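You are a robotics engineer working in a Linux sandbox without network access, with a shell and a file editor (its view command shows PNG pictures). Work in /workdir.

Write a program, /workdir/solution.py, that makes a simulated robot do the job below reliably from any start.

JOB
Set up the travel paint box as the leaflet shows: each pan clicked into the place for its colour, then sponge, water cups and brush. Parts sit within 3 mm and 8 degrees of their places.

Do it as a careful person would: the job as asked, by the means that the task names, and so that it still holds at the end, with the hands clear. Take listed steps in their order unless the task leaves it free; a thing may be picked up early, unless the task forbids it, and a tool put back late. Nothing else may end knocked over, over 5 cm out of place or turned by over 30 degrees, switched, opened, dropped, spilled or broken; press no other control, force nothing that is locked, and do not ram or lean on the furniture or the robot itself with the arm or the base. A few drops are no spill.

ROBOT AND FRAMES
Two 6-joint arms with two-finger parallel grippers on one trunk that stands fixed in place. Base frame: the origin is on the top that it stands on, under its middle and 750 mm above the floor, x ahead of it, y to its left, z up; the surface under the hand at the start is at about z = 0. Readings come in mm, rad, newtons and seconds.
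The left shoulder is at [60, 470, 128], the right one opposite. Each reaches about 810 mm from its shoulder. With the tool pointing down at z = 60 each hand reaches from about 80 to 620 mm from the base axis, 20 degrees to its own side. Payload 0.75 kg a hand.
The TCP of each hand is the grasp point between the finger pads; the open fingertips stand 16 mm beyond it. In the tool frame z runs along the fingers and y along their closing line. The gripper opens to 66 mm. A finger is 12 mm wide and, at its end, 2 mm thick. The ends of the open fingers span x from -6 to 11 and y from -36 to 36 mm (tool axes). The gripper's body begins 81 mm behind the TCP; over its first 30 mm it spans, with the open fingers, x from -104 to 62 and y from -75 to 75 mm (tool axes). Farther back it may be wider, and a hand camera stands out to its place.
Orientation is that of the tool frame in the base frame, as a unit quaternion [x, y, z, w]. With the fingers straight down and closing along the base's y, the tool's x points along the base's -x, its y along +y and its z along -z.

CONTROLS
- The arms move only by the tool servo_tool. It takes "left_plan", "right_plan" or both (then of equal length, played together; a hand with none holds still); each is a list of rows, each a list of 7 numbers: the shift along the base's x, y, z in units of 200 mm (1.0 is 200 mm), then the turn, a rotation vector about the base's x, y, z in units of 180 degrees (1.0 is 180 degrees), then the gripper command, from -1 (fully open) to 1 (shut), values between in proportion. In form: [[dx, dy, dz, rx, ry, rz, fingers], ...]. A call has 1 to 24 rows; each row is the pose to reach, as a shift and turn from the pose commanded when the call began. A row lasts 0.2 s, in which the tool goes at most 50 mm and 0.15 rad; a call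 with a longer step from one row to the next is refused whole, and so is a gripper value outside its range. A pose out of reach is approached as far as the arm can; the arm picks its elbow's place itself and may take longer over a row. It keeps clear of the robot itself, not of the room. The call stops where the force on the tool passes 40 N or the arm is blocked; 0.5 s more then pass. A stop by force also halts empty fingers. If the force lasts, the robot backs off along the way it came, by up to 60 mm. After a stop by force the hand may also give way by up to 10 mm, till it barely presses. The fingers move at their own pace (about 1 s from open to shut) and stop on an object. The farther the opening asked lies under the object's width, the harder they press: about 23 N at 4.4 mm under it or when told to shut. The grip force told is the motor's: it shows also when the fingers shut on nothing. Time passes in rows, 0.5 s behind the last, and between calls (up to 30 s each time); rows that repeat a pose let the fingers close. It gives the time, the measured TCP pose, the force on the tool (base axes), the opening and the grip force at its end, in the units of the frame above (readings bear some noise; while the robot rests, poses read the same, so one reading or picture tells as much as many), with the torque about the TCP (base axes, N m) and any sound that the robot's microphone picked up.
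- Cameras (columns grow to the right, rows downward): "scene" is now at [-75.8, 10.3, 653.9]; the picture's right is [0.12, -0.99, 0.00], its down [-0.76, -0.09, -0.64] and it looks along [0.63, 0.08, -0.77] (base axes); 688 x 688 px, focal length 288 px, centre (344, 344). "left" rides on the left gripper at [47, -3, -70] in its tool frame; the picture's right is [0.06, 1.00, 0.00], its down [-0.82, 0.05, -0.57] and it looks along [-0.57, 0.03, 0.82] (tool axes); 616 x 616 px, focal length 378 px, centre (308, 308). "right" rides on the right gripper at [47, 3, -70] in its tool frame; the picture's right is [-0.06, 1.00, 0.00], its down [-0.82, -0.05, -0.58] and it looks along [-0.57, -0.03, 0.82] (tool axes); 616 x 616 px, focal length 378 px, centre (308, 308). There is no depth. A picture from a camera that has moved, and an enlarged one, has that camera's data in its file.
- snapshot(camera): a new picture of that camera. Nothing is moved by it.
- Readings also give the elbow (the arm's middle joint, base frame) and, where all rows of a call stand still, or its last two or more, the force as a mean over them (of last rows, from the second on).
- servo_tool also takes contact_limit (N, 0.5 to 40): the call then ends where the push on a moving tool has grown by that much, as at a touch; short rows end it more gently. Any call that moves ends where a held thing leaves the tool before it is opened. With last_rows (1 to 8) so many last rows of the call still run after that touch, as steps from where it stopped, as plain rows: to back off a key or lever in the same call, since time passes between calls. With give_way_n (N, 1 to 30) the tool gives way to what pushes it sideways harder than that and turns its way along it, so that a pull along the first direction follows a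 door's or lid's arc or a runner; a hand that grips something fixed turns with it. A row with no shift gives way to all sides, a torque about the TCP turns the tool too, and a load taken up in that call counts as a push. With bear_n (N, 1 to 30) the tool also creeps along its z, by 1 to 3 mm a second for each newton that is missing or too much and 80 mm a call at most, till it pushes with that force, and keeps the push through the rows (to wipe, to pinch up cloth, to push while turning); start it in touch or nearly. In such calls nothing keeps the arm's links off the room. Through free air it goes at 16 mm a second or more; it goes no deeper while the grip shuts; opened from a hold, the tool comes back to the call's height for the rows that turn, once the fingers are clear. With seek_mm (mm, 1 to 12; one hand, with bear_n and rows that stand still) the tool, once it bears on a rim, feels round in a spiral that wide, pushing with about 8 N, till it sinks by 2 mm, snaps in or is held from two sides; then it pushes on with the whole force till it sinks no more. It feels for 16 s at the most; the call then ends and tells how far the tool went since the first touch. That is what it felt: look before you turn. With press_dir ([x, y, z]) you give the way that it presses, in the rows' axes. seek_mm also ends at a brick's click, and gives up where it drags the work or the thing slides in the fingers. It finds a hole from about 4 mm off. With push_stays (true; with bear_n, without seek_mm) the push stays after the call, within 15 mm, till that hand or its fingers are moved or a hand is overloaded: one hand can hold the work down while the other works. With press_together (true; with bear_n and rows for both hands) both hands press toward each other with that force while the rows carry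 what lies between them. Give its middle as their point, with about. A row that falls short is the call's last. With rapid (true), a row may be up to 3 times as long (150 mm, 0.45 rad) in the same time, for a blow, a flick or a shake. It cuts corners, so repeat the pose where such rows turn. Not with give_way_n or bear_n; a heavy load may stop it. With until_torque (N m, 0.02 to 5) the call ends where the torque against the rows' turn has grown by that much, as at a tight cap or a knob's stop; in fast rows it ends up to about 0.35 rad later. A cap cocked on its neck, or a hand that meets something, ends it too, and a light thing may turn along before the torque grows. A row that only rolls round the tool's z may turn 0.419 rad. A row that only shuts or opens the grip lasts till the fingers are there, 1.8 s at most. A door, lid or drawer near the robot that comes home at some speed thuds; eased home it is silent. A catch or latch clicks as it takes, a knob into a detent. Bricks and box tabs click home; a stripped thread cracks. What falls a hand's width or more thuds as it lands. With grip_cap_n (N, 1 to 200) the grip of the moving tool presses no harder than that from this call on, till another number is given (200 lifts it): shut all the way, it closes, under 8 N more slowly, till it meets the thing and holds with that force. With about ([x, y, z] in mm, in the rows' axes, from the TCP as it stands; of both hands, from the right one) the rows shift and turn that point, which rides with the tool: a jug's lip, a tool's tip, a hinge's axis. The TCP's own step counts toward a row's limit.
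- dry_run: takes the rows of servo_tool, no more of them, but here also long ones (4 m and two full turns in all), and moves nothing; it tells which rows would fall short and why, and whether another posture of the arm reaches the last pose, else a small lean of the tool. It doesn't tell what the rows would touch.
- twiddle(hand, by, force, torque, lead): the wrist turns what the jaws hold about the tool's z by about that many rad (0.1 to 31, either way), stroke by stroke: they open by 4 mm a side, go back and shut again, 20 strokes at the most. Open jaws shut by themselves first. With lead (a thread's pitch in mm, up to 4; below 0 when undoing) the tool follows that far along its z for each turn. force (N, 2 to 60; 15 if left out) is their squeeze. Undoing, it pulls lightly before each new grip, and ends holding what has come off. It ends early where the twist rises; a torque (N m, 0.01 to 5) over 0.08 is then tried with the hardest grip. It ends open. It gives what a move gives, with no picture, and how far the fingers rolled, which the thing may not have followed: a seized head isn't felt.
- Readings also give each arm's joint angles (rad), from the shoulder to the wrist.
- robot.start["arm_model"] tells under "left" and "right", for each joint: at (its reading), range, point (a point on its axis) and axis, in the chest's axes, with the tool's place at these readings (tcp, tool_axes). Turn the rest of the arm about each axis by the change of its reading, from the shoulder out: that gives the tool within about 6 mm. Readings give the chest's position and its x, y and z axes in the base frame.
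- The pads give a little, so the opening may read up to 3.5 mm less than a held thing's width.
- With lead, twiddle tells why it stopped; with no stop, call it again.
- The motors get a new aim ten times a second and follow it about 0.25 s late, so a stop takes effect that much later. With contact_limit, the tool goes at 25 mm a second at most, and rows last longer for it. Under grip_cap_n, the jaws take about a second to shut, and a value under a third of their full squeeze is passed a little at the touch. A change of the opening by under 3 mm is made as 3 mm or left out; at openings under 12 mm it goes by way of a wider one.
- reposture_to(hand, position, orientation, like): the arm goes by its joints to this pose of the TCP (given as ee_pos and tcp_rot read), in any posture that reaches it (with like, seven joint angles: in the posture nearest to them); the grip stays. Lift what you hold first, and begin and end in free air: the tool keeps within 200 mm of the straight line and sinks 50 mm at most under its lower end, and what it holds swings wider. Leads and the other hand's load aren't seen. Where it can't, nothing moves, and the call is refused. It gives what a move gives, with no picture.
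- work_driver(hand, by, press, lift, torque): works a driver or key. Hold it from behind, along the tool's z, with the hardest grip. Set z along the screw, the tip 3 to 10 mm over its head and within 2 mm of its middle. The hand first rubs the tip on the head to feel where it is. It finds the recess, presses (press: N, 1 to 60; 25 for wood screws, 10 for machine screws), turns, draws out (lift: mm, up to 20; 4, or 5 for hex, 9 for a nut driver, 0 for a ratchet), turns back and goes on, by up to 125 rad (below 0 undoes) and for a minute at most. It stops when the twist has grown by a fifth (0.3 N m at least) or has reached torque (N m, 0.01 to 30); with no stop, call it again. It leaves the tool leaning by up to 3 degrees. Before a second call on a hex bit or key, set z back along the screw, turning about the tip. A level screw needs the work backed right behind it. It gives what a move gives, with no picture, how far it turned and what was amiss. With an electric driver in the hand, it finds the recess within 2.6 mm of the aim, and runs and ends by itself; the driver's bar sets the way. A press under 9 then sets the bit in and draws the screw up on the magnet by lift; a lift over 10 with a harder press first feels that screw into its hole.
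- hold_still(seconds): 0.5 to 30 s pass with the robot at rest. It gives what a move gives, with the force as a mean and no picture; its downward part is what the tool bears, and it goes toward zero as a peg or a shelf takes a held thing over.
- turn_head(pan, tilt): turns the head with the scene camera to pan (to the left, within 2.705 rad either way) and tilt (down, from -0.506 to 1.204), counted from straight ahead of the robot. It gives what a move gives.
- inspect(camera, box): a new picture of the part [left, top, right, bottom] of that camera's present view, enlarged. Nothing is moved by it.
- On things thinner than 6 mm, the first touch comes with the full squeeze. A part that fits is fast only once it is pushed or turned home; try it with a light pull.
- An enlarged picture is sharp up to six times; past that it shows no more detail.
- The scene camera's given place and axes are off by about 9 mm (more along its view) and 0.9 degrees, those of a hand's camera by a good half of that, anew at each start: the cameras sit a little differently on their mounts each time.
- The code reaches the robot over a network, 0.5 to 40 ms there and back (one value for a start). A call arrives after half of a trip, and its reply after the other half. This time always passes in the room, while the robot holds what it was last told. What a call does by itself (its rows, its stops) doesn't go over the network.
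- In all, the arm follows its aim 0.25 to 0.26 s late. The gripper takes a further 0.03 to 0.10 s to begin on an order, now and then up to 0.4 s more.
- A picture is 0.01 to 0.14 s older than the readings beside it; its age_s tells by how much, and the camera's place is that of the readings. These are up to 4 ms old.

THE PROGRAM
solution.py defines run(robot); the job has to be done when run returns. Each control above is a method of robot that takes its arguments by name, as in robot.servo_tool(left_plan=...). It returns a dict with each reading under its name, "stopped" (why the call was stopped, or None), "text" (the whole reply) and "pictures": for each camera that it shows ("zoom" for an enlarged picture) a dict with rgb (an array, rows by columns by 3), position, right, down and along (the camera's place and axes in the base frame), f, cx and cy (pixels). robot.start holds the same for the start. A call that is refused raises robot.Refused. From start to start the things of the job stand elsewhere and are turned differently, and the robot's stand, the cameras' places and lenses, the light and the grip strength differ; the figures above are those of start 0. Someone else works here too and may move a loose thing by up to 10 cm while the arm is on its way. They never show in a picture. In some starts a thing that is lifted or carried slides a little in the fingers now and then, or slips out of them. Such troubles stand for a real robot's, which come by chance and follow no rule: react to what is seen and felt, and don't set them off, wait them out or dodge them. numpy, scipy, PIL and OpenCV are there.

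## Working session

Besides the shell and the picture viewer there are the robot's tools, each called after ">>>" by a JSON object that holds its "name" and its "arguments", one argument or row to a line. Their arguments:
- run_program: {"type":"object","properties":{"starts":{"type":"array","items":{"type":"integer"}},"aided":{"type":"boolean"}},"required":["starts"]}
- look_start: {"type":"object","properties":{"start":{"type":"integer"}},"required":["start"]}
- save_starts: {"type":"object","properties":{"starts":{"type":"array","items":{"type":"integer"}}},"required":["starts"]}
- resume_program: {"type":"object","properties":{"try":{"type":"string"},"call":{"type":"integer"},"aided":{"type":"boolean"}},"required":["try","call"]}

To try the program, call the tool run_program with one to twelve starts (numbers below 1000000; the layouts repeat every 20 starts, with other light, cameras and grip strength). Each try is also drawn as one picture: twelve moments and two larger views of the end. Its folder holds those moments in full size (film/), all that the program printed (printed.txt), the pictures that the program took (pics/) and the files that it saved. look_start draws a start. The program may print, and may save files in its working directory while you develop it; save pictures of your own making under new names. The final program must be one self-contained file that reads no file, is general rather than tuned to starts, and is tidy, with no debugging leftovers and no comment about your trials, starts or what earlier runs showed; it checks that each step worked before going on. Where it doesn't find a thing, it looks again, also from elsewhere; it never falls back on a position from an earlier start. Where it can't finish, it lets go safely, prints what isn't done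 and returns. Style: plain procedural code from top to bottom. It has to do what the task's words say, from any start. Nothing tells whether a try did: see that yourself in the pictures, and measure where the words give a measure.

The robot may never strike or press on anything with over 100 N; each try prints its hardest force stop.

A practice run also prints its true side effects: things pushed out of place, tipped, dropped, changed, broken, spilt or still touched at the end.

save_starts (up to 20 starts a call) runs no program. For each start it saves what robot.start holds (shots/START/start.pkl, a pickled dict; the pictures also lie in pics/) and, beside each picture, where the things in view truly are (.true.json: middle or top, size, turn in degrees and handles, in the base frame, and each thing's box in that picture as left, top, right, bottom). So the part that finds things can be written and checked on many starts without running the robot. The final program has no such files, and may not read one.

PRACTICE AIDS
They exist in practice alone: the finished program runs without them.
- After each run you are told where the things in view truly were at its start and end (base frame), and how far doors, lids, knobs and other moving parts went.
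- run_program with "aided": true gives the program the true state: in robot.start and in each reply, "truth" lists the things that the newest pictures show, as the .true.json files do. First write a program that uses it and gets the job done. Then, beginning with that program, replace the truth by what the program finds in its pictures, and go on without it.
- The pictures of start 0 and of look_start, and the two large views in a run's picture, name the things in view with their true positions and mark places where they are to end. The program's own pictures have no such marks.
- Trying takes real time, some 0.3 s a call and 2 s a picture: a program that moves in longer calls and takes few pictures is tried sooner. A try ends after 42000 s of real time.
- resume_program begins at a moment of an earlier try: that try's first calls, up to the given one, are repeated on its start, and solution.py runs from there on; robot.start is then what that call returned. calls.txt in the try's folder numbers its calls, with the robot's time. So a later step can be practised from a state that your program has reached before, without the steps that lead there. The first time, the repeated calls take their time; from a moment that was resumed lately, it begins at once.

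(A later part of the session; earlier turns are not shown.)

```bash
cd /workdir && cat src/p8_planning.py devhook.py dev3.py summ.py tr.sh sub.py
```

```text
# ---------------------------------------------------------------- planning grasps and ways

STEP_COST = 6.0
LOOK_HEIGHT = 35.0


def grasp_family(closing, width, points, depth=0.0, angles=range(0, 360, 10)):
    """Grasps that close along an axis of a thing, from all round it: tool pose, width, opening and cost.

    The fingertips lie by depth beyond one of the points; the first point is the best."""
    start = EY if closing[2] else EZ
    rows = []
    for angle in np.radians(angles):
        z = turn(angle * closing) @ start
        R = np.c_[np.cross(closing, z), closing, z]
        for point in np.array(points, float):
            cost = (np.linalg.norm(point - points[0]) / np.abs(np.subtract(points, points[0])).max()) ** 2
            T = pose(R, point + depth * z - R @ TIP)
            rows += [(T, width, width + 13, cost), (T, width, width + 7, cost + 0.8)]
    return rows


GRASPS = {kind: dict(zip(("T", "width", "opening", "cost"), map(np.array, zip(*rows)))) for kind, rows in {
    "pan": grasp_family(EY, 30, [(x, 0, z) for z in (0.5, 3, -2.5) for x in (0, 3, -3, 5.8, -5.8)])
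    + grasp_family(EX, 19, [(0, y, z) for z in (0.5, 3, -2.5) for y in (0, 8, -8)])
    + [row for way in (EZ, -EZ) for row in grasp_family(way, 12, [(0, 0, 0), (5, 0, 0), (-5, 0, 0)])],
    "sponge": grasp_family(EX, 16, [(0, y, 0) for y in (0, 13, -13, 26, -26)], -1.5)
    + grasp_family(EZ, 20, [(0, y, 0) for y in (0, 13, -13, 26, -26)], -0.5),
    "cup": grasp_family(EX, 34, [(0, 0, 5), (0, 0, -1)], 3),
    "brush": grasp_family(EX, 8.5, [(0, 0, z) for z in (-32, -22, -42, 12)], 2.5, range(55, 126, 5)),
}.items()}

# The ways in which a thing may be laid down between two grasps.
RESTS = {"pan": [np.eye(3), turn(np.pi / 2 * EY)], "sponge": [np.eye(3), turn(np.pi / 2 * EX)],
         "cup": [np.eye(3), turn(np.pi / 2 * EX)], "brush": [turn(np.pi / 2 * EX)]}


def room_for(solids, tools, gaps):
    """How clear of the solids the hand is in each of these poses, beyond what its far parts need."""
    local = HAND[:, :3] + np.multiply.outer(np.broadcast_to(gaps, len(tools)) / 2, HAND[:, 3:] * EY)
    X = local @ tools[:, :3, :3].transpose(0, 2, 1) + tools[:, None, :3, 3]
    needed = np.interp(HAND[:, 2], (-240, -60, 0, 16), (15, 5, 1, 0))
    room = np.full(len(tools), np.inf)
    for part in (HAND[:, 2] > -10, (HAND[:, 2] <= -10) & (HAND[:, 2] > -55), HAND[:, 2] <= -55):
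        points = np.ascontiguousarray(X[:, part])
        span = corners(points.min((0, 1)) - 35, points.max((0, 1)) + 35)
        for planes in solids:
            if (span @ planes[:, :3].T + planes[:, 3]).min(0).max() < 0:
                room = np.minimum(room, (clearance(planes, points) - needed[part]).min(1))
    return room


def fold(q):
    """How far the arm is folded up; from about 3.1 on, the hand comes too near to the arm's own base."""
    return q[..., 2] + 0.5 * q[..., 4]


def is_allowed(cell, hand, tool):
    """Whether the robot lets the tool go to this pose; a dry run tells where the arm is tightly folded."""
    goal = angles_for(cell, hand, shifted(tool, -2 * EZ))
    if goal is None or fold(goal) < 2.8:
        return goal is not None
    rows = rows_for(cell[hand], [forward(hand, q)[0] for q in straight(hand, read_angles(cell, hand), goal, 150)])
    return f" {len(rows)} (" not in send(cell, "dry_run", **{hand + "_plan": rows})["text"]


def strain(cell, hand, tools):
    """What these tool poses cost the arm; infinite where it can't take them."""
    q = backward(hand, tools) - cell[hand]["errors"][:6]
    cost = (np.maximum(1.3 - q[:, 2], 0) / 0.35) ** 2 + (np.maximum(0.8 - q[:, 4], 0) / 0.3) ** 2
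    cost += (np.maximum(fold(q) - 2.95, 0) / 0.08) ** 2 + (q[:, 3] / 1.5) ** 2 + (q[:, 5] / 5) ** 2
    return np.where(((q > LOWEST + 0.1) & (q < HIGHEST - 0.1)).all(1), cost, np.inf)


def tool_costs(cell, tools, openings, solids, lean):
    """For each hand, what it costs to take these tool poses. A tool that leans by lean costs one."""
    tilt, roll = np.arccos(np.clip(-tools[:, 2, 2], -1, 1)), tools[:, 2, 1]
    costs = np.array([np.maximum(strain(cell, hand, tools), strain(cell, hand, shifted(tools, 45 * EZ))) for hand in SIDE])
    costs += np.where((tilt < 2.4 * lean) & (np.abs(roll) < 0.6), (tilt / lean) ** 2 + (roll / 0.3) ** 2, np.inf)
    fit = costs.min(0) < np.inf
    if fit.any():
        room = room_for(solids, tools[fit], np.broadcast_to(openings, len(tools))[fit])
        costs[:, fit] += np.where(room < -0.5, np.inf, (np.maximum(3 - room, 0) / 1.3) ** 2)
    return costs


def grasp_costs(cell, kind, T, solids, lean=0.5):
    """The cost for each hand, each pose that looks the same as T, and each grasp; and those poses."""
    grasps = GRASPS[kind]
    equals = T @ np.array([pose(R) for R in KINDS[kind]["same"]])
    tools = equals[:, None] @ grasps["T"]
    e, g = np.nonzero((tools[..., 2, 2] < -0.3) & (np.abs(tools[..., 2, 1]) < 0.6))
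    costs = np.full((2,) + tools.shape[:2], np.inf)
    costs[:, e, g] = tool_costs(cell, tools[e, g], grasps["opening"][g], solids, lean)
    return costs, equals


def free_spots(cell, thing):
    """Poses in which the thing can lie well apart from all else, on the table or on the board."""
    shape, poses = KINDS[thing["kind"]], []
    solids = obstacles(cell, thing)[2:]
    spots = [(-165, y) for y in range(-280, 281, 80)] + [(x, y) for x in (-40, 50) for y in (-250, -185, 185, 250)]
    for spot in apply(cell["box"], np.c_[spots, np.zeros(len(spots))]):
        for rest in RESTS[thing["kind"]]:
            alike = len([R for R in shape["same"] if np.allclose(rest @ R @ rest.T @ EZ, EZ)])
            for yaw in spins(8)[:max(1, 8 // alike)]:
                T = pose(yaw @ rest, (*spot[:2], ground(cell, spot) - (shape["hull"] @ rest[2]).min()))
                X = apply(T, shape["skin"])
                if least_clearance(solids, X) > 18 and np.ptp(ground(cell, X + 12 * unit(X - T[:3, 3]))) == 0:
                    poses.append(T)
    return poses


def plan_ways(cell, thing, aside):
    """For each hand and grasp: where to take the thing next, and the cost from there to its place.

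    The cheapest way may lead over free spots, to change hands or to turn the thing upright.
    With aside, any free spot will do."""
    kind, solids, gripping = thing["kind"], obstacles(cell, thing), GRASPS[thing["kind"]]["cost"]
    goals = [grasp_costs(cell, kind, place_of(cell, thing), solids, lean=0.25)]
    if aside or (grasp_costs(cell, kind, thing["T"], solids)[0].min(1) + goals[0][0].min(1) + gripping).min() > STEP_COST + 2:
        goals += [grasp_costs(cell, kind, T, solids) for T in free_spots(cell, thing)]
    tables = np.array([costs.min(1) for costs, _ in goals])
    poses = np.array([equals[costs.argmin(1)] for costs, equals in goals])
    values = np.r_[np.inf if aside else 0.0, np.full(len(goals) - 1, 0.0 if aside else np.inf)]
    for _ in range(3):
        onward = (tables + values[:, None, None]).min(0) + gripping
        values[1:] = np.minimum(values[1:], (tables[1:] + onward).min((1, 2)) + STEP_COST)
    totals = tables + values[:, None, None] + gripping
    best = totals.argmin(0)
    return {"cost": totals.min(0), "goal": np.take_along_axis(poses, best[None, ..., None, None], 0)[0], "final": best == 0}


def choose_move(cell, thing, ways, near=None):
    """The best hand and grasp with which to begin one of these ways, or None.

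    Grasps like those that have failed cost more, and so do those that are turned far from the pose near."""
    grasps = GRASPS[thing["kind"]]
    costs, equals = grasp_costs(cell, thing["kind"], thing["T"], obstacles(cell, thing))
    tools = equals[:, None] @ grasps["T"]

    def turned_from(T):
        return np.linalg.norm((tools - T)[..., :3, :3], axis=(2, 3))

    costs += ways["cost"][:, None] + sum(2.5 * (turned_from(T) < 0.3) for T in thing["failed"])
    if near is not None:
        costs += np.minimum(turned_from(near), 1.5)
    for _ in range(40):
        i, e, g = np.unravel_index(np.argmin(costs), costs.shape)
        if costs[i, e, g] == np.inf:
            break
        if is_allowed(cell, list(SIDE)[i], tools[e, g]):
            return {"hand": list(SIDE)[i], "tool": tools[e, g], "held": inverse(grasps["T"][g]), "width": grasps["width"][g],
                    "opening": grasps["opening"][g], "goal": ways["goal"][i, g], "final": ways["final"][i, g], "cost": costs[i, e, g]}
        costs[i][turned_from(tools[e, g]) < 0.05] = np.inf
    return None


def above(tool, height):
    """The tool pose raised by height, square to its fingers' closing line so that they touch nothing."""
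    return shifted(tool, height * unit(EZ - tool[2, 1] * tool[:3, 1]))


def raised_angles(cell, hand, T, height):
    """Angles for T raised to at least this height, drawn in towards the shoulder as far as that needs."""
    inward = unit(np.array([60, 470 * SIDE[hand], 0]) - T[:3, 3] * (1, 1, 0))
    tries = (angles_for(cell, hand, shifted(T, max(height - T[2, 3], 0) * EZ + d * inward)) for d in range(0, 99, 12))
    return next((q for q in tries if q is not None), None)


def travel(cell, hand, goal, thing=None, held=None):
    """Takes the tool, and the thing that it may hold, to the pose goal on a way that is clear."""
    solids = obstacles(cell, thing)
    gap, ways = max(gap_of(cell, hand), 33 * (1 - cell[hand]["grip"])), []
    start, end = read_angles(cell, hand), angles_for(cell, hand, goal)
    for height in (0, 85, 120, 170, 230):
        up, down = (raised_angles(cell, hand, T, height) for T in (true_pose(cell, hand), goal))
        if up is None or down is None or end is None:
            continue
        hub = angles_for(cell, hand, pose(DOWN, (280, 150 * SIDE[hand], max(height, 140))))
        for stations in ([up, down], [up, np.r_[hub[:5], (up[5] + down[5]) / 2], down]):
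            across = [q for a, b in zip(stations, stations[1:]) for q in straight(hand, a, b, 40)]
            tools = np.array([forward(hand, q + cell[hand]["errors"][:6])[0] for q in [up] + across])
            room = room_for(solids, tools, gap).min()
            if thing is not None:
                skin = apply(held, KINDS[thing["kind"]]["skin"])
                room = min(room, least_clearance(solids, np.vstack([apply(T, skin) for T in tools])))
            path = straight(hand, start, up, 22) + [up] + across + [down] + straight(hand, down, end, 22)
            ways.append((min(room, 20) - 0.05 * len(path), path))
    return bool(ways) and follow(cell, hand, max(ways, key=lambda way: way[0])[1])


# ================================================================ DEV ONLY
import pickle, time, traceback
LOG=[]; _f=open('trace.txt','w'); _t0=time.time(); NPIC=[2]
np.set_printoptions(linewidth=200,suppress=True,precision=1)
def D(A,B): return difference(A,B)*[1,1,1,57.3,57.3,57.3]
def tr(*a): print(*a,file=_f,flush=True)
_send=send
def send(cell, control, **arguments):
    reply=_send(cell,control,**arguments)
    if reply is None: tr('      !! REFUSED',control); return reply
    if control in ('snapshot','inspect','dry_run'):
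        if reply.get('heard'): tr('      !! heard in',control,reply.get('heard'))
        return reply
    if reply['time']>2300: raise RuntimeError('dev abort')
    d={k:v for k,v in reply.items() if k!='pictures'}; d.update(control=control,args=arguments,aim={h:cell[h]['aim'].copy() for h in SIDE}); LOG.append(d)
    if 'out of reach' in reply['text']: tr('      !! call',len(LOG),[x for x in reply['text'].split('\n') if 'out of reach' in x])
    if reply.get('stopped') or reply.get('heard'): tr('      !! call',len(LOG),'t=%.0f'%reply['time'],'stopped',reply.get('stopped'),'heard',reply.get('heard'))
    return reply
_take_picture=take_picture
def take_picture(cell,camera,box=None):
    p=_take_picture(cell,camera,box); NPIC[0]+=1
    LOG.append(dict(control='picture',camera=camera,box=box,age=p.get('age_s'),n=NPIC[0],
        T=cell.get('head',{}).get('T') if camera=='scene' else true_pose(cell,camera)@mount(cell,camera),tool=None if camera=='scene' else true_pose(cell,camera),
        gap=None if camera=='scene' else cell['reply'][camera+'_finger_gap'],boxpose=cell.get('box'),things=[dict(t) for t in cell['things']],mount=None if camera=='scene' else mount(cell,camera),white=cell.get('head' if camera=='scene' else camera,{}).get('white')))
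    return p
def wrap(name,after):
    f=globals()[name]
    def g(*a,**k):
        before={id(x):dict(x) for x in a if isinstance(x,dict)}; t=time.process_time(); before['n']=len(FITS)
        r=f(*a,**k); after(r,before,time.process_time()-t,*a,**k); return r
    globals()[name]=g
tl=lambda T:np.degrees(np.arccos(np.clip(-T[2,2],-1,1)))
LAST={}
def _fm(r,b,t,*a,**k): LAST['fit']=r
def _keep(key):
    def f(r,b,t,*a,**k): LAST[key]=r
    return f
_fit_model=fit_model
FITS=[]
def fit_model(*a,**k):
    r=_fit_model(*a,**k); FITS.append(r); return r
wrap('seek_kind',_keep('seek')); wrap('has_colour',lambda r,b,t,v,th,T:LAST.update(col=colour_misfit(colour_of(v,th['kind'],T),th['name']))); LAST['col']=-1; wrap('is_allowed',lambda r,b,t,cell,h,T:r or tr('        not allowed',T[:3,3],T[:3,0]*10))
wrap('calibrate',lambda r,b,t,cell,h:tr('calibrate',h,r,len(cell['sightings']),cell[h]['errors']*np.r_[[57]*6,[1000]*6,1,1,1,57,57,57],'box',D(cell['box'],pose()),'white',cell[h]['white'],'cpu %.0f'%t))
wrap('identify',lambda r,b,t,cell,v,s:tr('identify pic',NPIC[0],'missing',[x['name'] for x in cell['things'] if x['T'] is None],'cpu %.0f'%t))
wrap('note_clutter',lambda r,b,t,cell,v:tr('  clutter',len(cell['clutter']),[(x['name'],x['T'][:3,3].round().tolist(),round(180-tl(x['T']))) for x in cell['things'] if x['T'] is not None and not x['done']]))
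def _look(r,b,t,cell,h,th):
    T0=b[id(th)]['T']
    tr('    look pic',NPIC[0],th['name'],'SEATED' if th['seated'] else ('NOT THERE' if not r else 'moved %s at %s tilt %.0f'%(D(th['T'],T0),th['T'][:3,3],180-tl(th['T'])))+' share %.2f len %.0f col %.2f'%(*LAST['seek'][1:],LAST['col']))
wrap('look_at',_look)
def _seated(r,b,t,cell,v,box,th):
    T,share,L=FITS[-1]; P=box@th['place']
    tr('      seated?',th['name'],r,D(aligned(th['kind'],T,P),P),'share %.2f len %.0f col %.2f'%(share,L,colour_misfit(colour_of(v,th['kind'],T),th['name'])))
wrap('is_seated',_seated)
wrap('see_box',lambda r,b,t,cell,v:tr('      box',None if r is None else D(r,b[id(cell)]['box']),'share %.2f len %.0f'%FITS[-1][1:]))
wrap('see_held',lambda r,b,t,cell,h,v,th,meant:tr('    held pic',NPIC[0],None if r is None else D(r,meant),'share %.2f len %.0f'%max(FITS[b['n']:],key=merit)[1:],'gap',gap_of(cell,h)))
wrap('plan_ways',lambda r,b,t,cell,th,aside:tr(' plan',th['name'],'aside' if aside else '','cpu %.0f'%t,'call',len(LOG),'t=%.0f'%cell['reply']['time']))
wrap('pick_up',lambda m,b,t,cell,th,ways,mv:tr('  PICK',th['name'],'FAILED' if m is None else '%s w%d o%d tilt %.0f>%.0f %s cost %.1f gap %.1f'%(m['hand'],m['width'],m['opening'],tl(m['tool']),tl(m['goal']@inverse(m['held'])),'final' if m['final'] else m['goal'][:3,3],m['cost'],gap_of(cell,m['hand']))))
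wrap('move_to',lambda r,b,t,cell,h,P,pace:tr('        move',r,D(true_pose(cell,h),P[-1]),'F',np.array(cell['reply'][h+'_wrist_force']),'z %.0f'%P[-1][2,3]))
wrap('travel',lambda r,b,t,cell,h,G,*a:tr('        travel',h,r,D(true_pose(cell,h),G)))
wrap('set_gap',lambda r,b,t,cell,h,g,**k:tr('        gap',g,'->',gap_of(cell,h),cell['reply'][h+'_finger_force']))
wrap('push_down',lambda r,b,t,cell,h,q,F:tr('        push',F,r,'F',np.array(cell['reply'][h+'_wrist_force']),D(read_pose(cell,h),forward(h,q)[0])))
wrap('click_in',lambda r,b,t,cell,th:tr('  CLICK',th['name'],r))
wrap('other_spot',lambda r,b,t,*a:tr('  SPOT_FOR',None if r is None else r[:3,3]))
_notice=notice_others
def notice_others(cell,view,thing,centre):
    old=[t['T'] for t in cell['things']]; t0=time.process_time(); keep=dict(LAST); _notice(cell,view,thing,centre); LAST.update(keep)
    for t,T in zip(cell['things'],old):
        if t['T'] is not T: tr('      NOTICED pic',NPIC[0],t['name'],t['T'][:3,3],'was',None if T is None else T[:3,3])
wrap('lower',lambda r,b,t,cell,th,m:r or tr('  LOWER refused',th['name']))
wrap('check_box',lambda r,b,t,cell:tr('== CHECK clicks',cell['clicks'],'loose',len(loose_things(cell))))
wrap('install',lambda r,b,t,cell,th:tr('== INSTALL',th['name'],th['done'],'cpu %.0f real %.0f'%(t,time.time()-_t0)))
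wrap('get_ready',lambda r,b,t,cell:(LAST.update(cell=cell),tr('ready',r,'cpu %.0f real %.0f'%(t,time.time()-_t0))))
_run=run
def run(robot):
    try: _run(robot)
    except Exception: tr(traceback.format_exc()); print(traceback.format_exc()[-600:])
    pickle.dump(LOG,open('log.pkl','wb'))
    if 'cell' in LAST: pickle.dump({k:v for k,v in LAST['cell'].items() if k not in('robot','reply','bare')},open('cell.pkl','wb'))
    print('calls',len(LOG),'real %.0f cpu %.0f'%(time.time()-_t0,time.process_time()))
from dev2 import *
np.set_printoptions(linewidth=200,suppress=True,precision=2)
_c={}
def runlog(d):
    if d not in _c:
        L=pickle.load(open(d+'/log.pkl','rb')); fs=sorted(glob.glob(d+'/pics/*.png'),key=lambda f:(int(os.path.basename(f).split('_')[0]),f))
        fs=[f for f in fs[3:]]; P=[l for l in L if l['control']=='picture']
        _c[d]=(L,P,fs)
    return _c[d]
def pic(d,n):
    L,P,fs=runlog(d); l=[l for l in P if l['n']==n][0]
    if len(fs)!=len(P): print('count mismatch',len(fs),len(P))
    p=loadpic(fs[n-3]); v=make_view(p,l['T'] if l['T'] is not None else camera_pose(p)); v['white']=l['white']
    if l['tool'] is not None: v['solids']=[moved_solid(l['tool'],s) for s in finger_solids(l['gap'])]
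    cell=dict(box=l['boxpose'],things=l['things'],clutter=[])
    return v,cell,l
def thing(cell,name): return [t for t in cell['things'] if t['name']==name][0]
def D(A,B): return difference(A,B)*[1,1,1,57.3,57.3,57.3]
if __name__=='__main__':
    import sys
    d=glob.glob('runs/'+sys.argv[1]+'*')[0]
    show([np.uint8(pic(d,int(n))[0]['rgb']) for n in sys.argv[2:]],3,None if len(sys.argv)<6 else 500)
import sys,glob,re
for pat in sys.argv[1:]:
  for d in sorted(glob.glob('runs/'+pat+'*')):
    try: t=open(d+'/trace.txt').read()
    except: continue
    print('=====',d,open(d+'/printed.txt').read().strip()[-300:].replace('\n',' | '))
    for blk in re.split(r'(?<=\n)(?<=\d\n)(?= plan)',t)[:0]: pass
    cur=[]
    for l in t.split('\n'):
        cur.append(l)
        if l.startswith('== ') or l.startswith('ready') :
            s='\n'.join(cur); n=lambda k:s.count(k)
            ev={k:v for k,v in dict(picks=n('  PICK')-n(' FAILED'),pickfail=n(' FAILED'),lowers=len(re.findall('held pic',s)),notthere=n('NOT THERE'),search=n('identify'),stop=len(re.findall(r'stopped (?!None)',s)),reach=n('out of reach'),clickfail=len(re.findall('CLICK \\w+ False',s)),spot=n('SPOT_FOR'),pop=n('pop'),thud=n('thud'),heldnone=len(re.findall(r'held pic \d+ None',s)),boxnone=n('box None'),unseated=len(re.findall(r'seated\? [a-z ]+ \[?False',s)),denied=n('not allowed'),noticed=n('NOTICED'),lowfail=n('LOWER refused'),refused=n('REFUSED')).items() if v}
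            usual=ev.get('picks',0)<=1 and ev.get('lowers',0)<=3 and set(ev)<={'picks','lowers'} and 'True' in l
            if l.startswith('== CHECK'): usual=not ev
            if l.startswith('ready'): usual=ev=={'search':1}
            if not usual: print('  ',l.replace('== INSTALL ','').split(' cpu')[0],' '.join('%s=%d'%kv for kv in ev.items()),'pics',re.findall(r'pic (\d+)',s)[:1])
            cur=[]
    for l in cur:
        if 'False' in l or 'Error' in l: print('   END',l[:140])
#!/bin/bash
# condensed trace of a run
grep -v "^        \(move\|travel\|gap\|push\)\|      box \[\|clutter" runs/$1*/trace.txt -h | cut -c1-${2:-150}
def sub(fn,a,b):
    fn=[f for f in __import__('glob').glob('/workdir/src/'+fn+'*')][0] if len(fn)==2 else fn
    s=open(fn).read(); assert s.count(a)==1,(fn,a,s.count(a)); open(fn,'w').write(s.replace(a,b))
def subdef(fn,name,new):
    import re
    fn=[f for f in __import__('glob').glob('/workdir/src/'+fn+'*')][0] if len(fn)==2 else fn
    s=open(fn).read(); m=re.search(r'^def '+name+r'\(.*?(?=^\S|\Z)',s,re.S|re.M); assert m,(fn,name)
    old=m.group(0); tail=old[len(old.rstrip('\n')):]
    open(fn,'w').write(s.replace(old,new.strip('\n')+tail if new.strip() else ''))
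```

```bash
cd /workdir && ls runs | tail -30; for s in 46 42 48; do echo "#### $s"; awk '/ plan brush/{f=1} f' runs/018_start$s*/trace.txt | cut -c1-170 | grep -v "travel\|gap " | head -70; done
```

```text
013_start22
013_start23
013_start24
013_start25
013_start26
013_start27
013_start28
013_start29
014_start30
014_start31
014_start32
014_start33
014_start34
014_start35
014_start36
014_start37
014_start38
014_start39
015_start25
016_start25
017_start40
017_start41
017_start43
017_start45
018_start42
018_start44
018_start46
018_start47
018_start48
018_start49
#### 46
 plan brush  cpu 0 call 449 t=971
    look pic 132 brush moved [-1.3  1.   0.3  1.  -0.   0.2] at [ 464.  -123.    28.5] tilt 89 share 0.63 len 233 col 0.16
        move True [ 0.8 -0.1  0.8 -0.1 -0.3 -0.4] F [ 2.  -0.4  0.9] z 42
        move True [ 0.9 -0.3  1.5  0.1  0.   0.1] F [-0.9 -0.6 -2.4] z 67
      box [ 0.1 -0.1  0.7 -0.3 -0.2 -0.1] share 0.77 len 1271
        move True [ 0.  -1.3 -1.7 -0.1  0.  -0. ] F [0.5 2.  1.3] z 52
      box [ 0.3 -0.2  0.7 -0.2 -0.2 -0.1] share 0.78 len 953
        move True [-0.5  0.4  0.7 -0.1 -0.2 -0. ] F [ 0.9  0.9 12. ] z 42
        move True [-1.   0.3 -0.4 -0.1  0.2 -0.1] F [ 0.  -0.6 -2.3] z 77
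      box [ 0.1  0.5  0.9 -0.1 -0.1  0.1] share 0.76 len 1553
      seated? brush True [-0.4 -1.  -0.9  0.9 -0.  -0.1] share 0.73 len 232 col 0.22
    look pic 135 brush SEATED
== INSTALL brush True cpu 1 real 1062
      box [-0.2  0.  -0.3  0.2 -0.4  0.1] share 0.72 len 3483
      seated? purple True [ 0.2  0.1 -0.2  0.5  3.3  0.2] share 0.85 len 161 col 0.15
      seated? red True [ 0.3  0.1 -0.3  0.7  3.4  0.1] share 0.83 len 161 col 0.20
      seated? yellow True [-0.2 -0.  -0.2  0.2  0.6  0.1] share 0.81 len 163 col 0.35
      seated? pink True [ 0.2  0.1 -0.1  0.9  3.2  0.3] share 0.85 len 161 col 0.08
      seated? orange True [ 0.4  0.2 -0.4  1.4  3.4  1. ] share 0.83 len 161 col 0.30
      seated? white True [ 0.3  0.  -0.5 -1.1  1.6 -0.3] share 0.93 len 130 col 0.02
      seated? black True [-0.4  0.1 -0.  -0.1  1.6 -1.2] share 0.92 len 164 col 0.14
      seated? brown True [-0.4 -0.   0.4  0.4  0.7  0.1] share 0.93 len 165 col 0.09
      seated? teal True [-0.6  0.1 -0.1  0.5  2.8  0.6] share 0.84 len 164 col 0.14
      seated? grey True [-0.5  0.1  0.4  1.5  1.1  0.3] share 0.87 len 164 col 0.01
      seated? green True [-0.6 -0.1  0.4 -0.1  1.3  0.2] share 0.90 len 164 col 0.13
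      seated? blue True [-0.5 -0.1  0.2 -0.3  1.7  0.4] share 0.90 len 165 col 0.10
      seated? sponge True [ 0.2  0.1 -0.4 -0.4 -0.   0.5] share 0.80 len 175 col 0.05
      seated? back cup True [-0.1  0.   0.3  0.2  0.2  0. ] share 0.94 len 169 col 0.08
      seated? front cup True [-0.4  0.1  0.3  0.1  0.1  0. ] share 0.93 len 169 col 0.09
      seated? brush False [ 0.7 -2.1 -1.1  0.8  0.   0.5] share 0.62 len 301 col 0.19
== CHECK clicks 12 loose 1
      box [ 0.   0.5  0.6 -0.1 -0.  -0.1] share 0.75 len 1999
      seated? brush False [-0.4 -2.9 -0.3 -0.8  0.  -0.5] share 0.63 len 259 col 0.17
    look pic 137 brush moved [  -0.3   -2.4    0.3   -1.4 -180.     1.1] at [290.5  92.   29.7] tilt 91 share 0.63 len 258 col 0.17
 plan brush  cpu 0 call 469 t=1008
      box [ 0.2 -0.4  0.7 -0.3 -0.1  0. ] share 0.80 len 1318
      seated? brush True [-0.6 -1.4 -1.   0.9 -0.  -0.2] share 0.79 len 273 col 0.20
    look pic 138 brush SEATED
  PICK brush FAILED
== INSTALL brush True cpu 1 real 1076
      box [-0.2 -0.1 -0.4  0.2 -0.4  0. ] share 0.72 len 3483
      seated? purple True [ 0.1  0.1 -0.1  0.8  3.3  0.1] share 0.84 len 161 col 0.13
      seated? red True [ 0.3  0.1 -0.4  0.7  3.4  0.1] share 0.83 len 161 col 0.21
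      seated? yellow True [-0.2 -0.  -0.2  0.2  0.7  0.1] share 0.81 len 163 col 0.36
      seated? pink True [ 0.1  0.1 -0.   0.8  3.2  0.3] share 0.85 len 161 col 0.08
      seated? orange True [ 0.3  0.2 -0.4  1.4  3.4  1. ] share 0.83 len 161 col 0.31
      seated? white True [ 0.3  0.  -0.5 -1.   1.5 -0.4] share 0.93 len 130 col 0.02
      seated? black True [-0.4  0.  -0.  -0.3  1.6 -1.2] share 0.92 len 164 col 0.10
      seated? brown True [-0.4  0.   0.4  0.5  0.7  0.1] share 0.92 len 165 col 0.07
      seated? teal True [-0.6  0.1 -0.1  0.5  2.8  0.6] share 0.85 len 164 col 0.16
      seated? grey True [-0.5  0.1  0.4  1.5  1.1  0.3] share 0.87 len 164 col 0.02
      seated? green True [-0.6 -0.1  0.4 -0.2  1.3  0.2] share 0.90 len 164 col 0.11
      seated? blue True [-0.5 -0.1  0.2 -0.2  1.7  0.4] share 0.90 len 165 col 0.06
      seated? sponge True [ 0.6  0.  -0.9 -2.9 -0.1  0.6] share 0.89 len 176 col 0.05
      seated? back cup True [-0.1  0.   0.2  0.2  0.2  0. ] share 0.94 len 169 col 0.08
      seated? front cup True [-0.5  0.1  0.3  0.1  0.1  0. ] share 0.93 len 169 col 0.10
      seated? brush False [ 0.6 -2.1 -1.   0.8  0.   0.5] share 0.62 len 301 col 0.17
== CHECK clicks 12 loose 1
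      box [ 0.2  0.3  0.6 -0.1 -0.1 -0.1] share 0.76 len 2013
      seated? brush False [-0.4 -2.9 -0.4 -0.9  0.  -0.5] share 0.63 len 254 col 0.16
    look pic 140 brush moved [  -0.2   -2.5    0.3   -1.3 -180.     1.1] at [290.7  91.9  29.7] tilt 91 share 0.65 len 246 col 0.17
 plan brush  cpu 0 call 478 t=1030
      box [-0.4 -0.2  0.7 -0.3 -0.1  0.1] share 0.75 len 1612
      seated? brush True [-0.9 -1.7 -0.2  0.5 -0.  -0.3] share 0.75 len 259 col 0.19
    look pic 141 brush SEATED
  PICK brush FAILED
== INSTALL brush True cpu 1 real 1093
      box [ 0.2 -0.1 -0.4  0.2 -0.4  0. ] share 0.72 len 3483
      seated? purple True [ 0.1  0.1 -0.1  0.7  3.3  0.1] share 0.84 len 161 col 0.12
      seated? red True [ 0.3  0.1 -0.3  0.7  3.4  0.1] share 0.82 len 161 col 0.19
#### 42
 plan brush  cpu 0 call 429 t=890
    look pic 124 brush moved [-1.8 -0.1 -0.3  0.7  0.   0.2] at [ 463.1 -122.1   27.7] tilt 90 share 0.62 len 231 col 0.19
        move True [ 0.3 -0.2  0.6 -0.3 -0.   0.1] F [0.8 1.2 1.7] z 41
        move True [ 1.1 -0.2 -1.   0.2 -0.1 -0.2] F [-0.5  1.3 -2.7] z 66
      box [-0.2 -0.4  0.5 -0.6  0.2  0.1] share 0.74 len 1355
        move True [-0.3  0.2 -0.8 -0.2  0.2  0.1] F [ 0.3 -0.7  1.2] z 52
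      box [ 0.1  0.3  0.5 -0.2  0.3  0. ] share 0.66 len 1077
        move True [-0.4  1.6  2.1  0.1  0.  -0.1] F [ 1.  -0.1  9.2] z 41
        move True [-1.2  0.4 -0.2 -0.1  0.3  0.2] F [ 0.5 -0.1 -2.7] z 52
      box [-0.2 -0.3  0.6 -0.4  0.2 -0. ] share 0.66 len 1074
        move True [-0.  -0.7  0.8 -0.2  0.1  0.1] F [-2.4 -7.   2.5] z 42
        move True [ 0.7  0.7 -1.4 -0.2  0.1  0. ] F [ 1.1 -0.2 -2.7] z 75
      box [-0.  -0.1  0.7 -0.1  0.2  0.1] share 0.70 len 1527
      seated? brush True [ 0.1  1.2 -0.9  0.7  0.   0. ] share 0.72 len 230 col 0.25
    look pic 128 brush SEATED
== INSTALL brush True cpu 1 real 981
      box [ 0.3  0.3 -0.3 -0.1 -0.2 -0.2] share 0.68 len 3493
      seated? purple True [-0.2  0.4 -0.5  3.3  1.9  0.2] share 0.70 len 161 col 0.12
      seated? red True [-0.   0.1 -0.4  0.6  4.1  0.9] share 0.68 len 161 col 0.16
      seated? yellow True [-0.4 -0.1  0.2 -0.3  3.   0.9] share 0.80 len 162 col 0.28
      seated? pink True [-0.2  0.2 -0.2  2.1  4.7  0.4] share 0.70 len 162 col 0.08
      seated? orange True [ 0.1  0.1 -0.1  1.1  3.6  0.4] share 0.76 len 163 col 0.24
      seated? white True [ 0.3  0.2 -0.6 -0.5  1.7  0.2] share 0.93 len 130 col 0.06
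      seated? black True [-0.4 -0.   0.3  0.5  0.3  0.5] share 0.95 len 165 col 0.12
      seated? brown True [-0.4 -0.1  0.4  0.4  0.1 -0.1] share 0.94 len 165 col 0.04
      seated? teal True [-0.5 -0.1  0.2  0.1  1.5 -0. ] share 0.87 len 165 col 0.16
      seated? grey True [-0.7  0.   0.4  1.   1.5  0.7] share 0.87 len 164 col 0.02
      seated? green True [-0.5  0.1 -0.2  0.5  2.6 -0.1] share 0.85 len 164 col 0.08
      seated? blue True [-0.4 -0.1  0.6  0.2 -0.1 -0.1] share 0.90 len 166 col 0.05
      seated? sponge True [ 0.6  0.1 -0.6 -2.6 -0.3  0.7] share 0.92 len 177 col 0.06
      seated? back cup True [ 0.2  0.5 -0.   0.4  0.3 -0. ] share 0.94 len 169 col 0.07
      seated? front cup True [0.4 0.4 0.1 0.3 0.1 0. ] share 0.93 len 169 col 0.10
      seated? brush True [ 0.2 -0.4  0.3  0.5  0.   0.5] share 0.62 len 301 col 0.17
== CHECK clicks 12 loose 0
#### 48
 plan brush  cpu 0 call 436 t=902
    look pic 124 brush moved [-0.8 -0.3  0.9  0.9  0.  -0.1] at [ 476.1 -214.1   28.8] tilt 89 share 0.66 len 264 col 0.19
        move True [ 0.2  1.1  0.9 -0.  -0.1  0.2] F [1.  0.5 1. ] z 42
        move True [-0.4  1.2 -0.8  0.1  0.   0.1] F [-0.4  0.7 -3.6] z 67
      box [-0.3 -0.2  0.4 -0.1  0.1 -0.2] share 0.80 len 1061
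        move True [-1.   1.3 -0.6  0.2 -0.  -0.1] F [0.7 0.8 2.2] z 54
      box [ 0.2  0.3  0.4 -0.  -0.1  0.1] share 0.76 len 981
        move True [-0.5  1.4  0.2  0.2  0.1 -0.2] F [1.  3.1 8.1] z 42
        move True [-1.3 -0.4 -0.1 -0.   0.2 -0.1] F [-1.5 -0.5 -3.4] z 54
      box [-0.6  0.2  0.4  0.1  0.  -0. ] share 0.74 len 946
        move True [ 0.3  0.2  1.4  0.2 -0.1 -0.1] F [-1.5 -2.8  6.3] z 41
        move True [-0.7  1.1 -0.2 -0.1 -0.   0.2] F [-0.4 -0.7 -2.7] z 75
      box [ 0.1 -0.1  0.1 -0.1 -0.   0. ] share 0.77 len 1198
      seated? brush True [ 0.1  0.5  0.   1.7  0.  -0. ] share 0.64 len 269 col 0.19
    look pic 128 brush SEATED
== INSTALL brush True cpu 1 real 979
      box [ 0.2 -0.2 -0.5 -0.1 -0.2  0.1] share 0.67 len 3456
      seated? purple True [-0.   0.1 -0.6 -0.2  3.7 -1. ] share 0.69 len 161 col 0.09
      seated? red True [-0.1  0.   0.2 -0.3  3.9  0. ] share 0.79 len 163 col 0.10
      seated? yellow True [-0.5  0.   0.6  0.   0.3  0. ] share 0.87 len 163 col 0.24
      seated? pink True [-0.2 -0.  -0.2 -0.7  4.2 -0.1] share 0.72 len 163 col 0.09
      seated? orange True [-0.2  0.   0.1  0.1  4.4 -0. ] share 0.74 len 186 col 0.16
      seated? white True [ 0.1  0.1 -0.   0.5  1.7  0.2] share 0.96 len 130 col 0.05
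      seated? black True [-0.2 -0.  -0.6 -0.6  1.4 -0.8] share 0.89 len 165 col 0.08
      seated? brown True [-0.7  0.   0.5  0.   1.4  0.2] share 0.92 len 165 col 0.04
      seated? teal True [-0.6  0.  -0.   0.4  3.1  0.5] share 0.85 len 164 col 0.05
      seated? grey True [-0.7  0.1  0.8  0.3  0.5 -0.2] share 0.87 len 165 col 0.01
      seated? green True [-0.8  0.1  0.7  0.8  1.3  0.1] share 0.87 len 190 col 0.06
      seated? blue True [-0.4  0.1 -0.2  1.7  2.1  0.8] share 0.80 len 164 col 0.07
      seated? sponge True [ 0.4 -0.6 -0.   0.5 -0.1 -0. ] share 0.96 len 106 col 0.06
      seated? back cup True [ 0.3 -0.6 -0.2  0.2  0.3 -0. ] share 0.96 len 167 col 0.09
      seated? front cup True [ 0.4  0.1 -0.   0.3  0.2  0. ] share 0.94 len 167 col 0.08
      seated? brush True [ 0.7  1.3 -0.5  0.7  0.   0.2] share 0.61 len 301 col 0.18
== CHECK clicks 12 loose 0
```

```bash
cd /workdir && ls runs/018_start46*/ && cat runs/018_start46*/printed.txt | tail -30; cat dev2.py
```

```text
calls.txt
cell.pkl
film
film.png
log.pkl
pics
printed.txt
solution.py
trace.txt
Not done: brush
calls 493 real 1113 cpu 151
from dev import loadpic,pics,show,glob,pickle,json,os
from core import *
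def overlay(view,items,scale=1,crop=None):
    im=np.uint8(view['rgb']).copy()
    if scale!=1: im=cv2.resize(im,None,fx=scale,fy=scale,interpolation=cv2.INTER_CUBIC)
    for model,T,col in items:
        m=model[facing(model,apply(inverse(T),view['T'][:3,3]))]
        if not len(m): continue
        X=apply(T,m[:,:3]); X=X[in_sight(view,X)]
        for u in project(view,X): cv2.circle(im,tuple(int(a) for a in np.round(((u+.5)*scale-.5)*8)),9,col,-1,cv2.LINE_AA,3)
    if crop is not None:
        X,w=crop; u=(project(view,np.array(X,float))*scale); r=w*scale*view['f']/np.linalg.norm(X-view['T'][:3,3])
        im=cv2.getRectSubPix(im,(int(2*r),int(2*r)),(float(u[0]),float(u[1])))
    return im
def logged(d):
    L=[l for l in pickle.load(open(d+'/log.pkl','rb')) if l['pics']]
    return list(zip(L,pics(d)[3:]))
def shots(d):
    L=[l for l in pickle.load(open(d+'/log.pkl','rb')) if l['control']=='picture']
    return list(zip(L,pics(d)[3:]))
def topview(v,T,z,x0,x1,y0,y1,s,grid=None):
    xs=np.arange(x1,x0,-1/s); ys=np.arange(y1,y0,-1/s)
    X=np.stack(np.broadcast_arrays(xs[:,None],ys[None,:],z),-1).astype(float)
    im=np.uint8(sample(v['rgb'],project(v,apply(T,X))).clip(0,255))
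    return ruled(im,x0,x1,y0,y1,s,grid) if grid else im
def ruled(im,x0,x1,y0,y1,s,grid):
    im=np.ascontiguousarray(im)
    for x in np.arange(np.ceil(x0/grid)*grid,x1,grid):
        r=int(round((x1-x)*s)); im[r:r+1,::4]=(255,0,0); cv2.putText(im,'%g'%x,(0,r),0,.4,(255,255,0),1)
    for y in np.arange(np.ceil(y0/grid)*grid,y1,grid):
        c=int(round((y1-y)*s)); im[::4,c:c+1]=(255,0,0); cv2.putText(im,'%g'%y,(c,12),0,.4,(255,255,0),1)
    return im
BOXY={0:90,1:140,3:90,8:-10}
def scene_views(s):
    P=pics(f'runs/004_start{s}')[3:]
    v=make_view(P[4],camera_pose(P[4])); true=pose(p=(292,BOXY[s],18))
    B=find_box(v,true,40,.05); fix=true@inverse(B)
    return [make_view(p,fix@camera_pose(p)) for p in P],true,B
def gathered(s):
    d=f'runs/01{3 if s<30 else 4}_start{s}'; g=pickle.load(open(d+'/g.pkl','rb')); P=pics(d)[3:]
    V=[make_view(p,g['T']) for p in P]
    return g,V
def true_cell(s):
    g,V=gathered(s); y=min((90,140,-10),key=lambda y:abs(y-g['box'][1,3])); box=pose(p=(292.3,y,18))
    fix=box@inverse(g['box'])
    for v in V: v['T']=fix@v['T']
    return dict(box=box,things=list_things(),clutter=[]),g['truth'],V
def kind_of(t): return [k for k in KINDS if k in t['name']][0]
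def mosaic(s):
    cell,truth,V=true_cell(s); tiles=V[3:11]; full=V[0]; k=full['f']*0+1750/full['f']
    ends=np.array([[(np.array(e)-v['c'])/v['f'] for e in ((0,0),v['rgb'].shape[1::-1])] for v in tiles])
    lo,hi=ends[:,0].min(0),ends[:,1].max(0); f=1750.; size=((hi-lo)*f).astype(int); c=-lo*f
    rgb=cv2.warpAffine(full['rgb'],np.c_[np.eye(2)*f/full['f'],c-full['c']*f/full['f']],tuple(size.tolist()),flags=cv2.INTER_CUBIC)
    for v in sorted(tiles,key=lambda v:v['f']):
        M=np.c_[np.eye(2)*f/v['f'],c-v['c']*f/v['f']]
        m=cv2.warpAffine(np.ones(v['rgb'].shape[:2],np.float32),M,tuple(size.tolist()))>.999
        m=cv2.erode(np.uint8(m),np.ones((5,5)))>0
        rgb[m]=cv2.warpAffine(v['rgb'],M,tuple(size.tolist()),flags=cv2.INTER_CUBIC)[m]
    return cell,truth,dict(full,rgb=rgb.clip(0,255),f=f,c=c)
```

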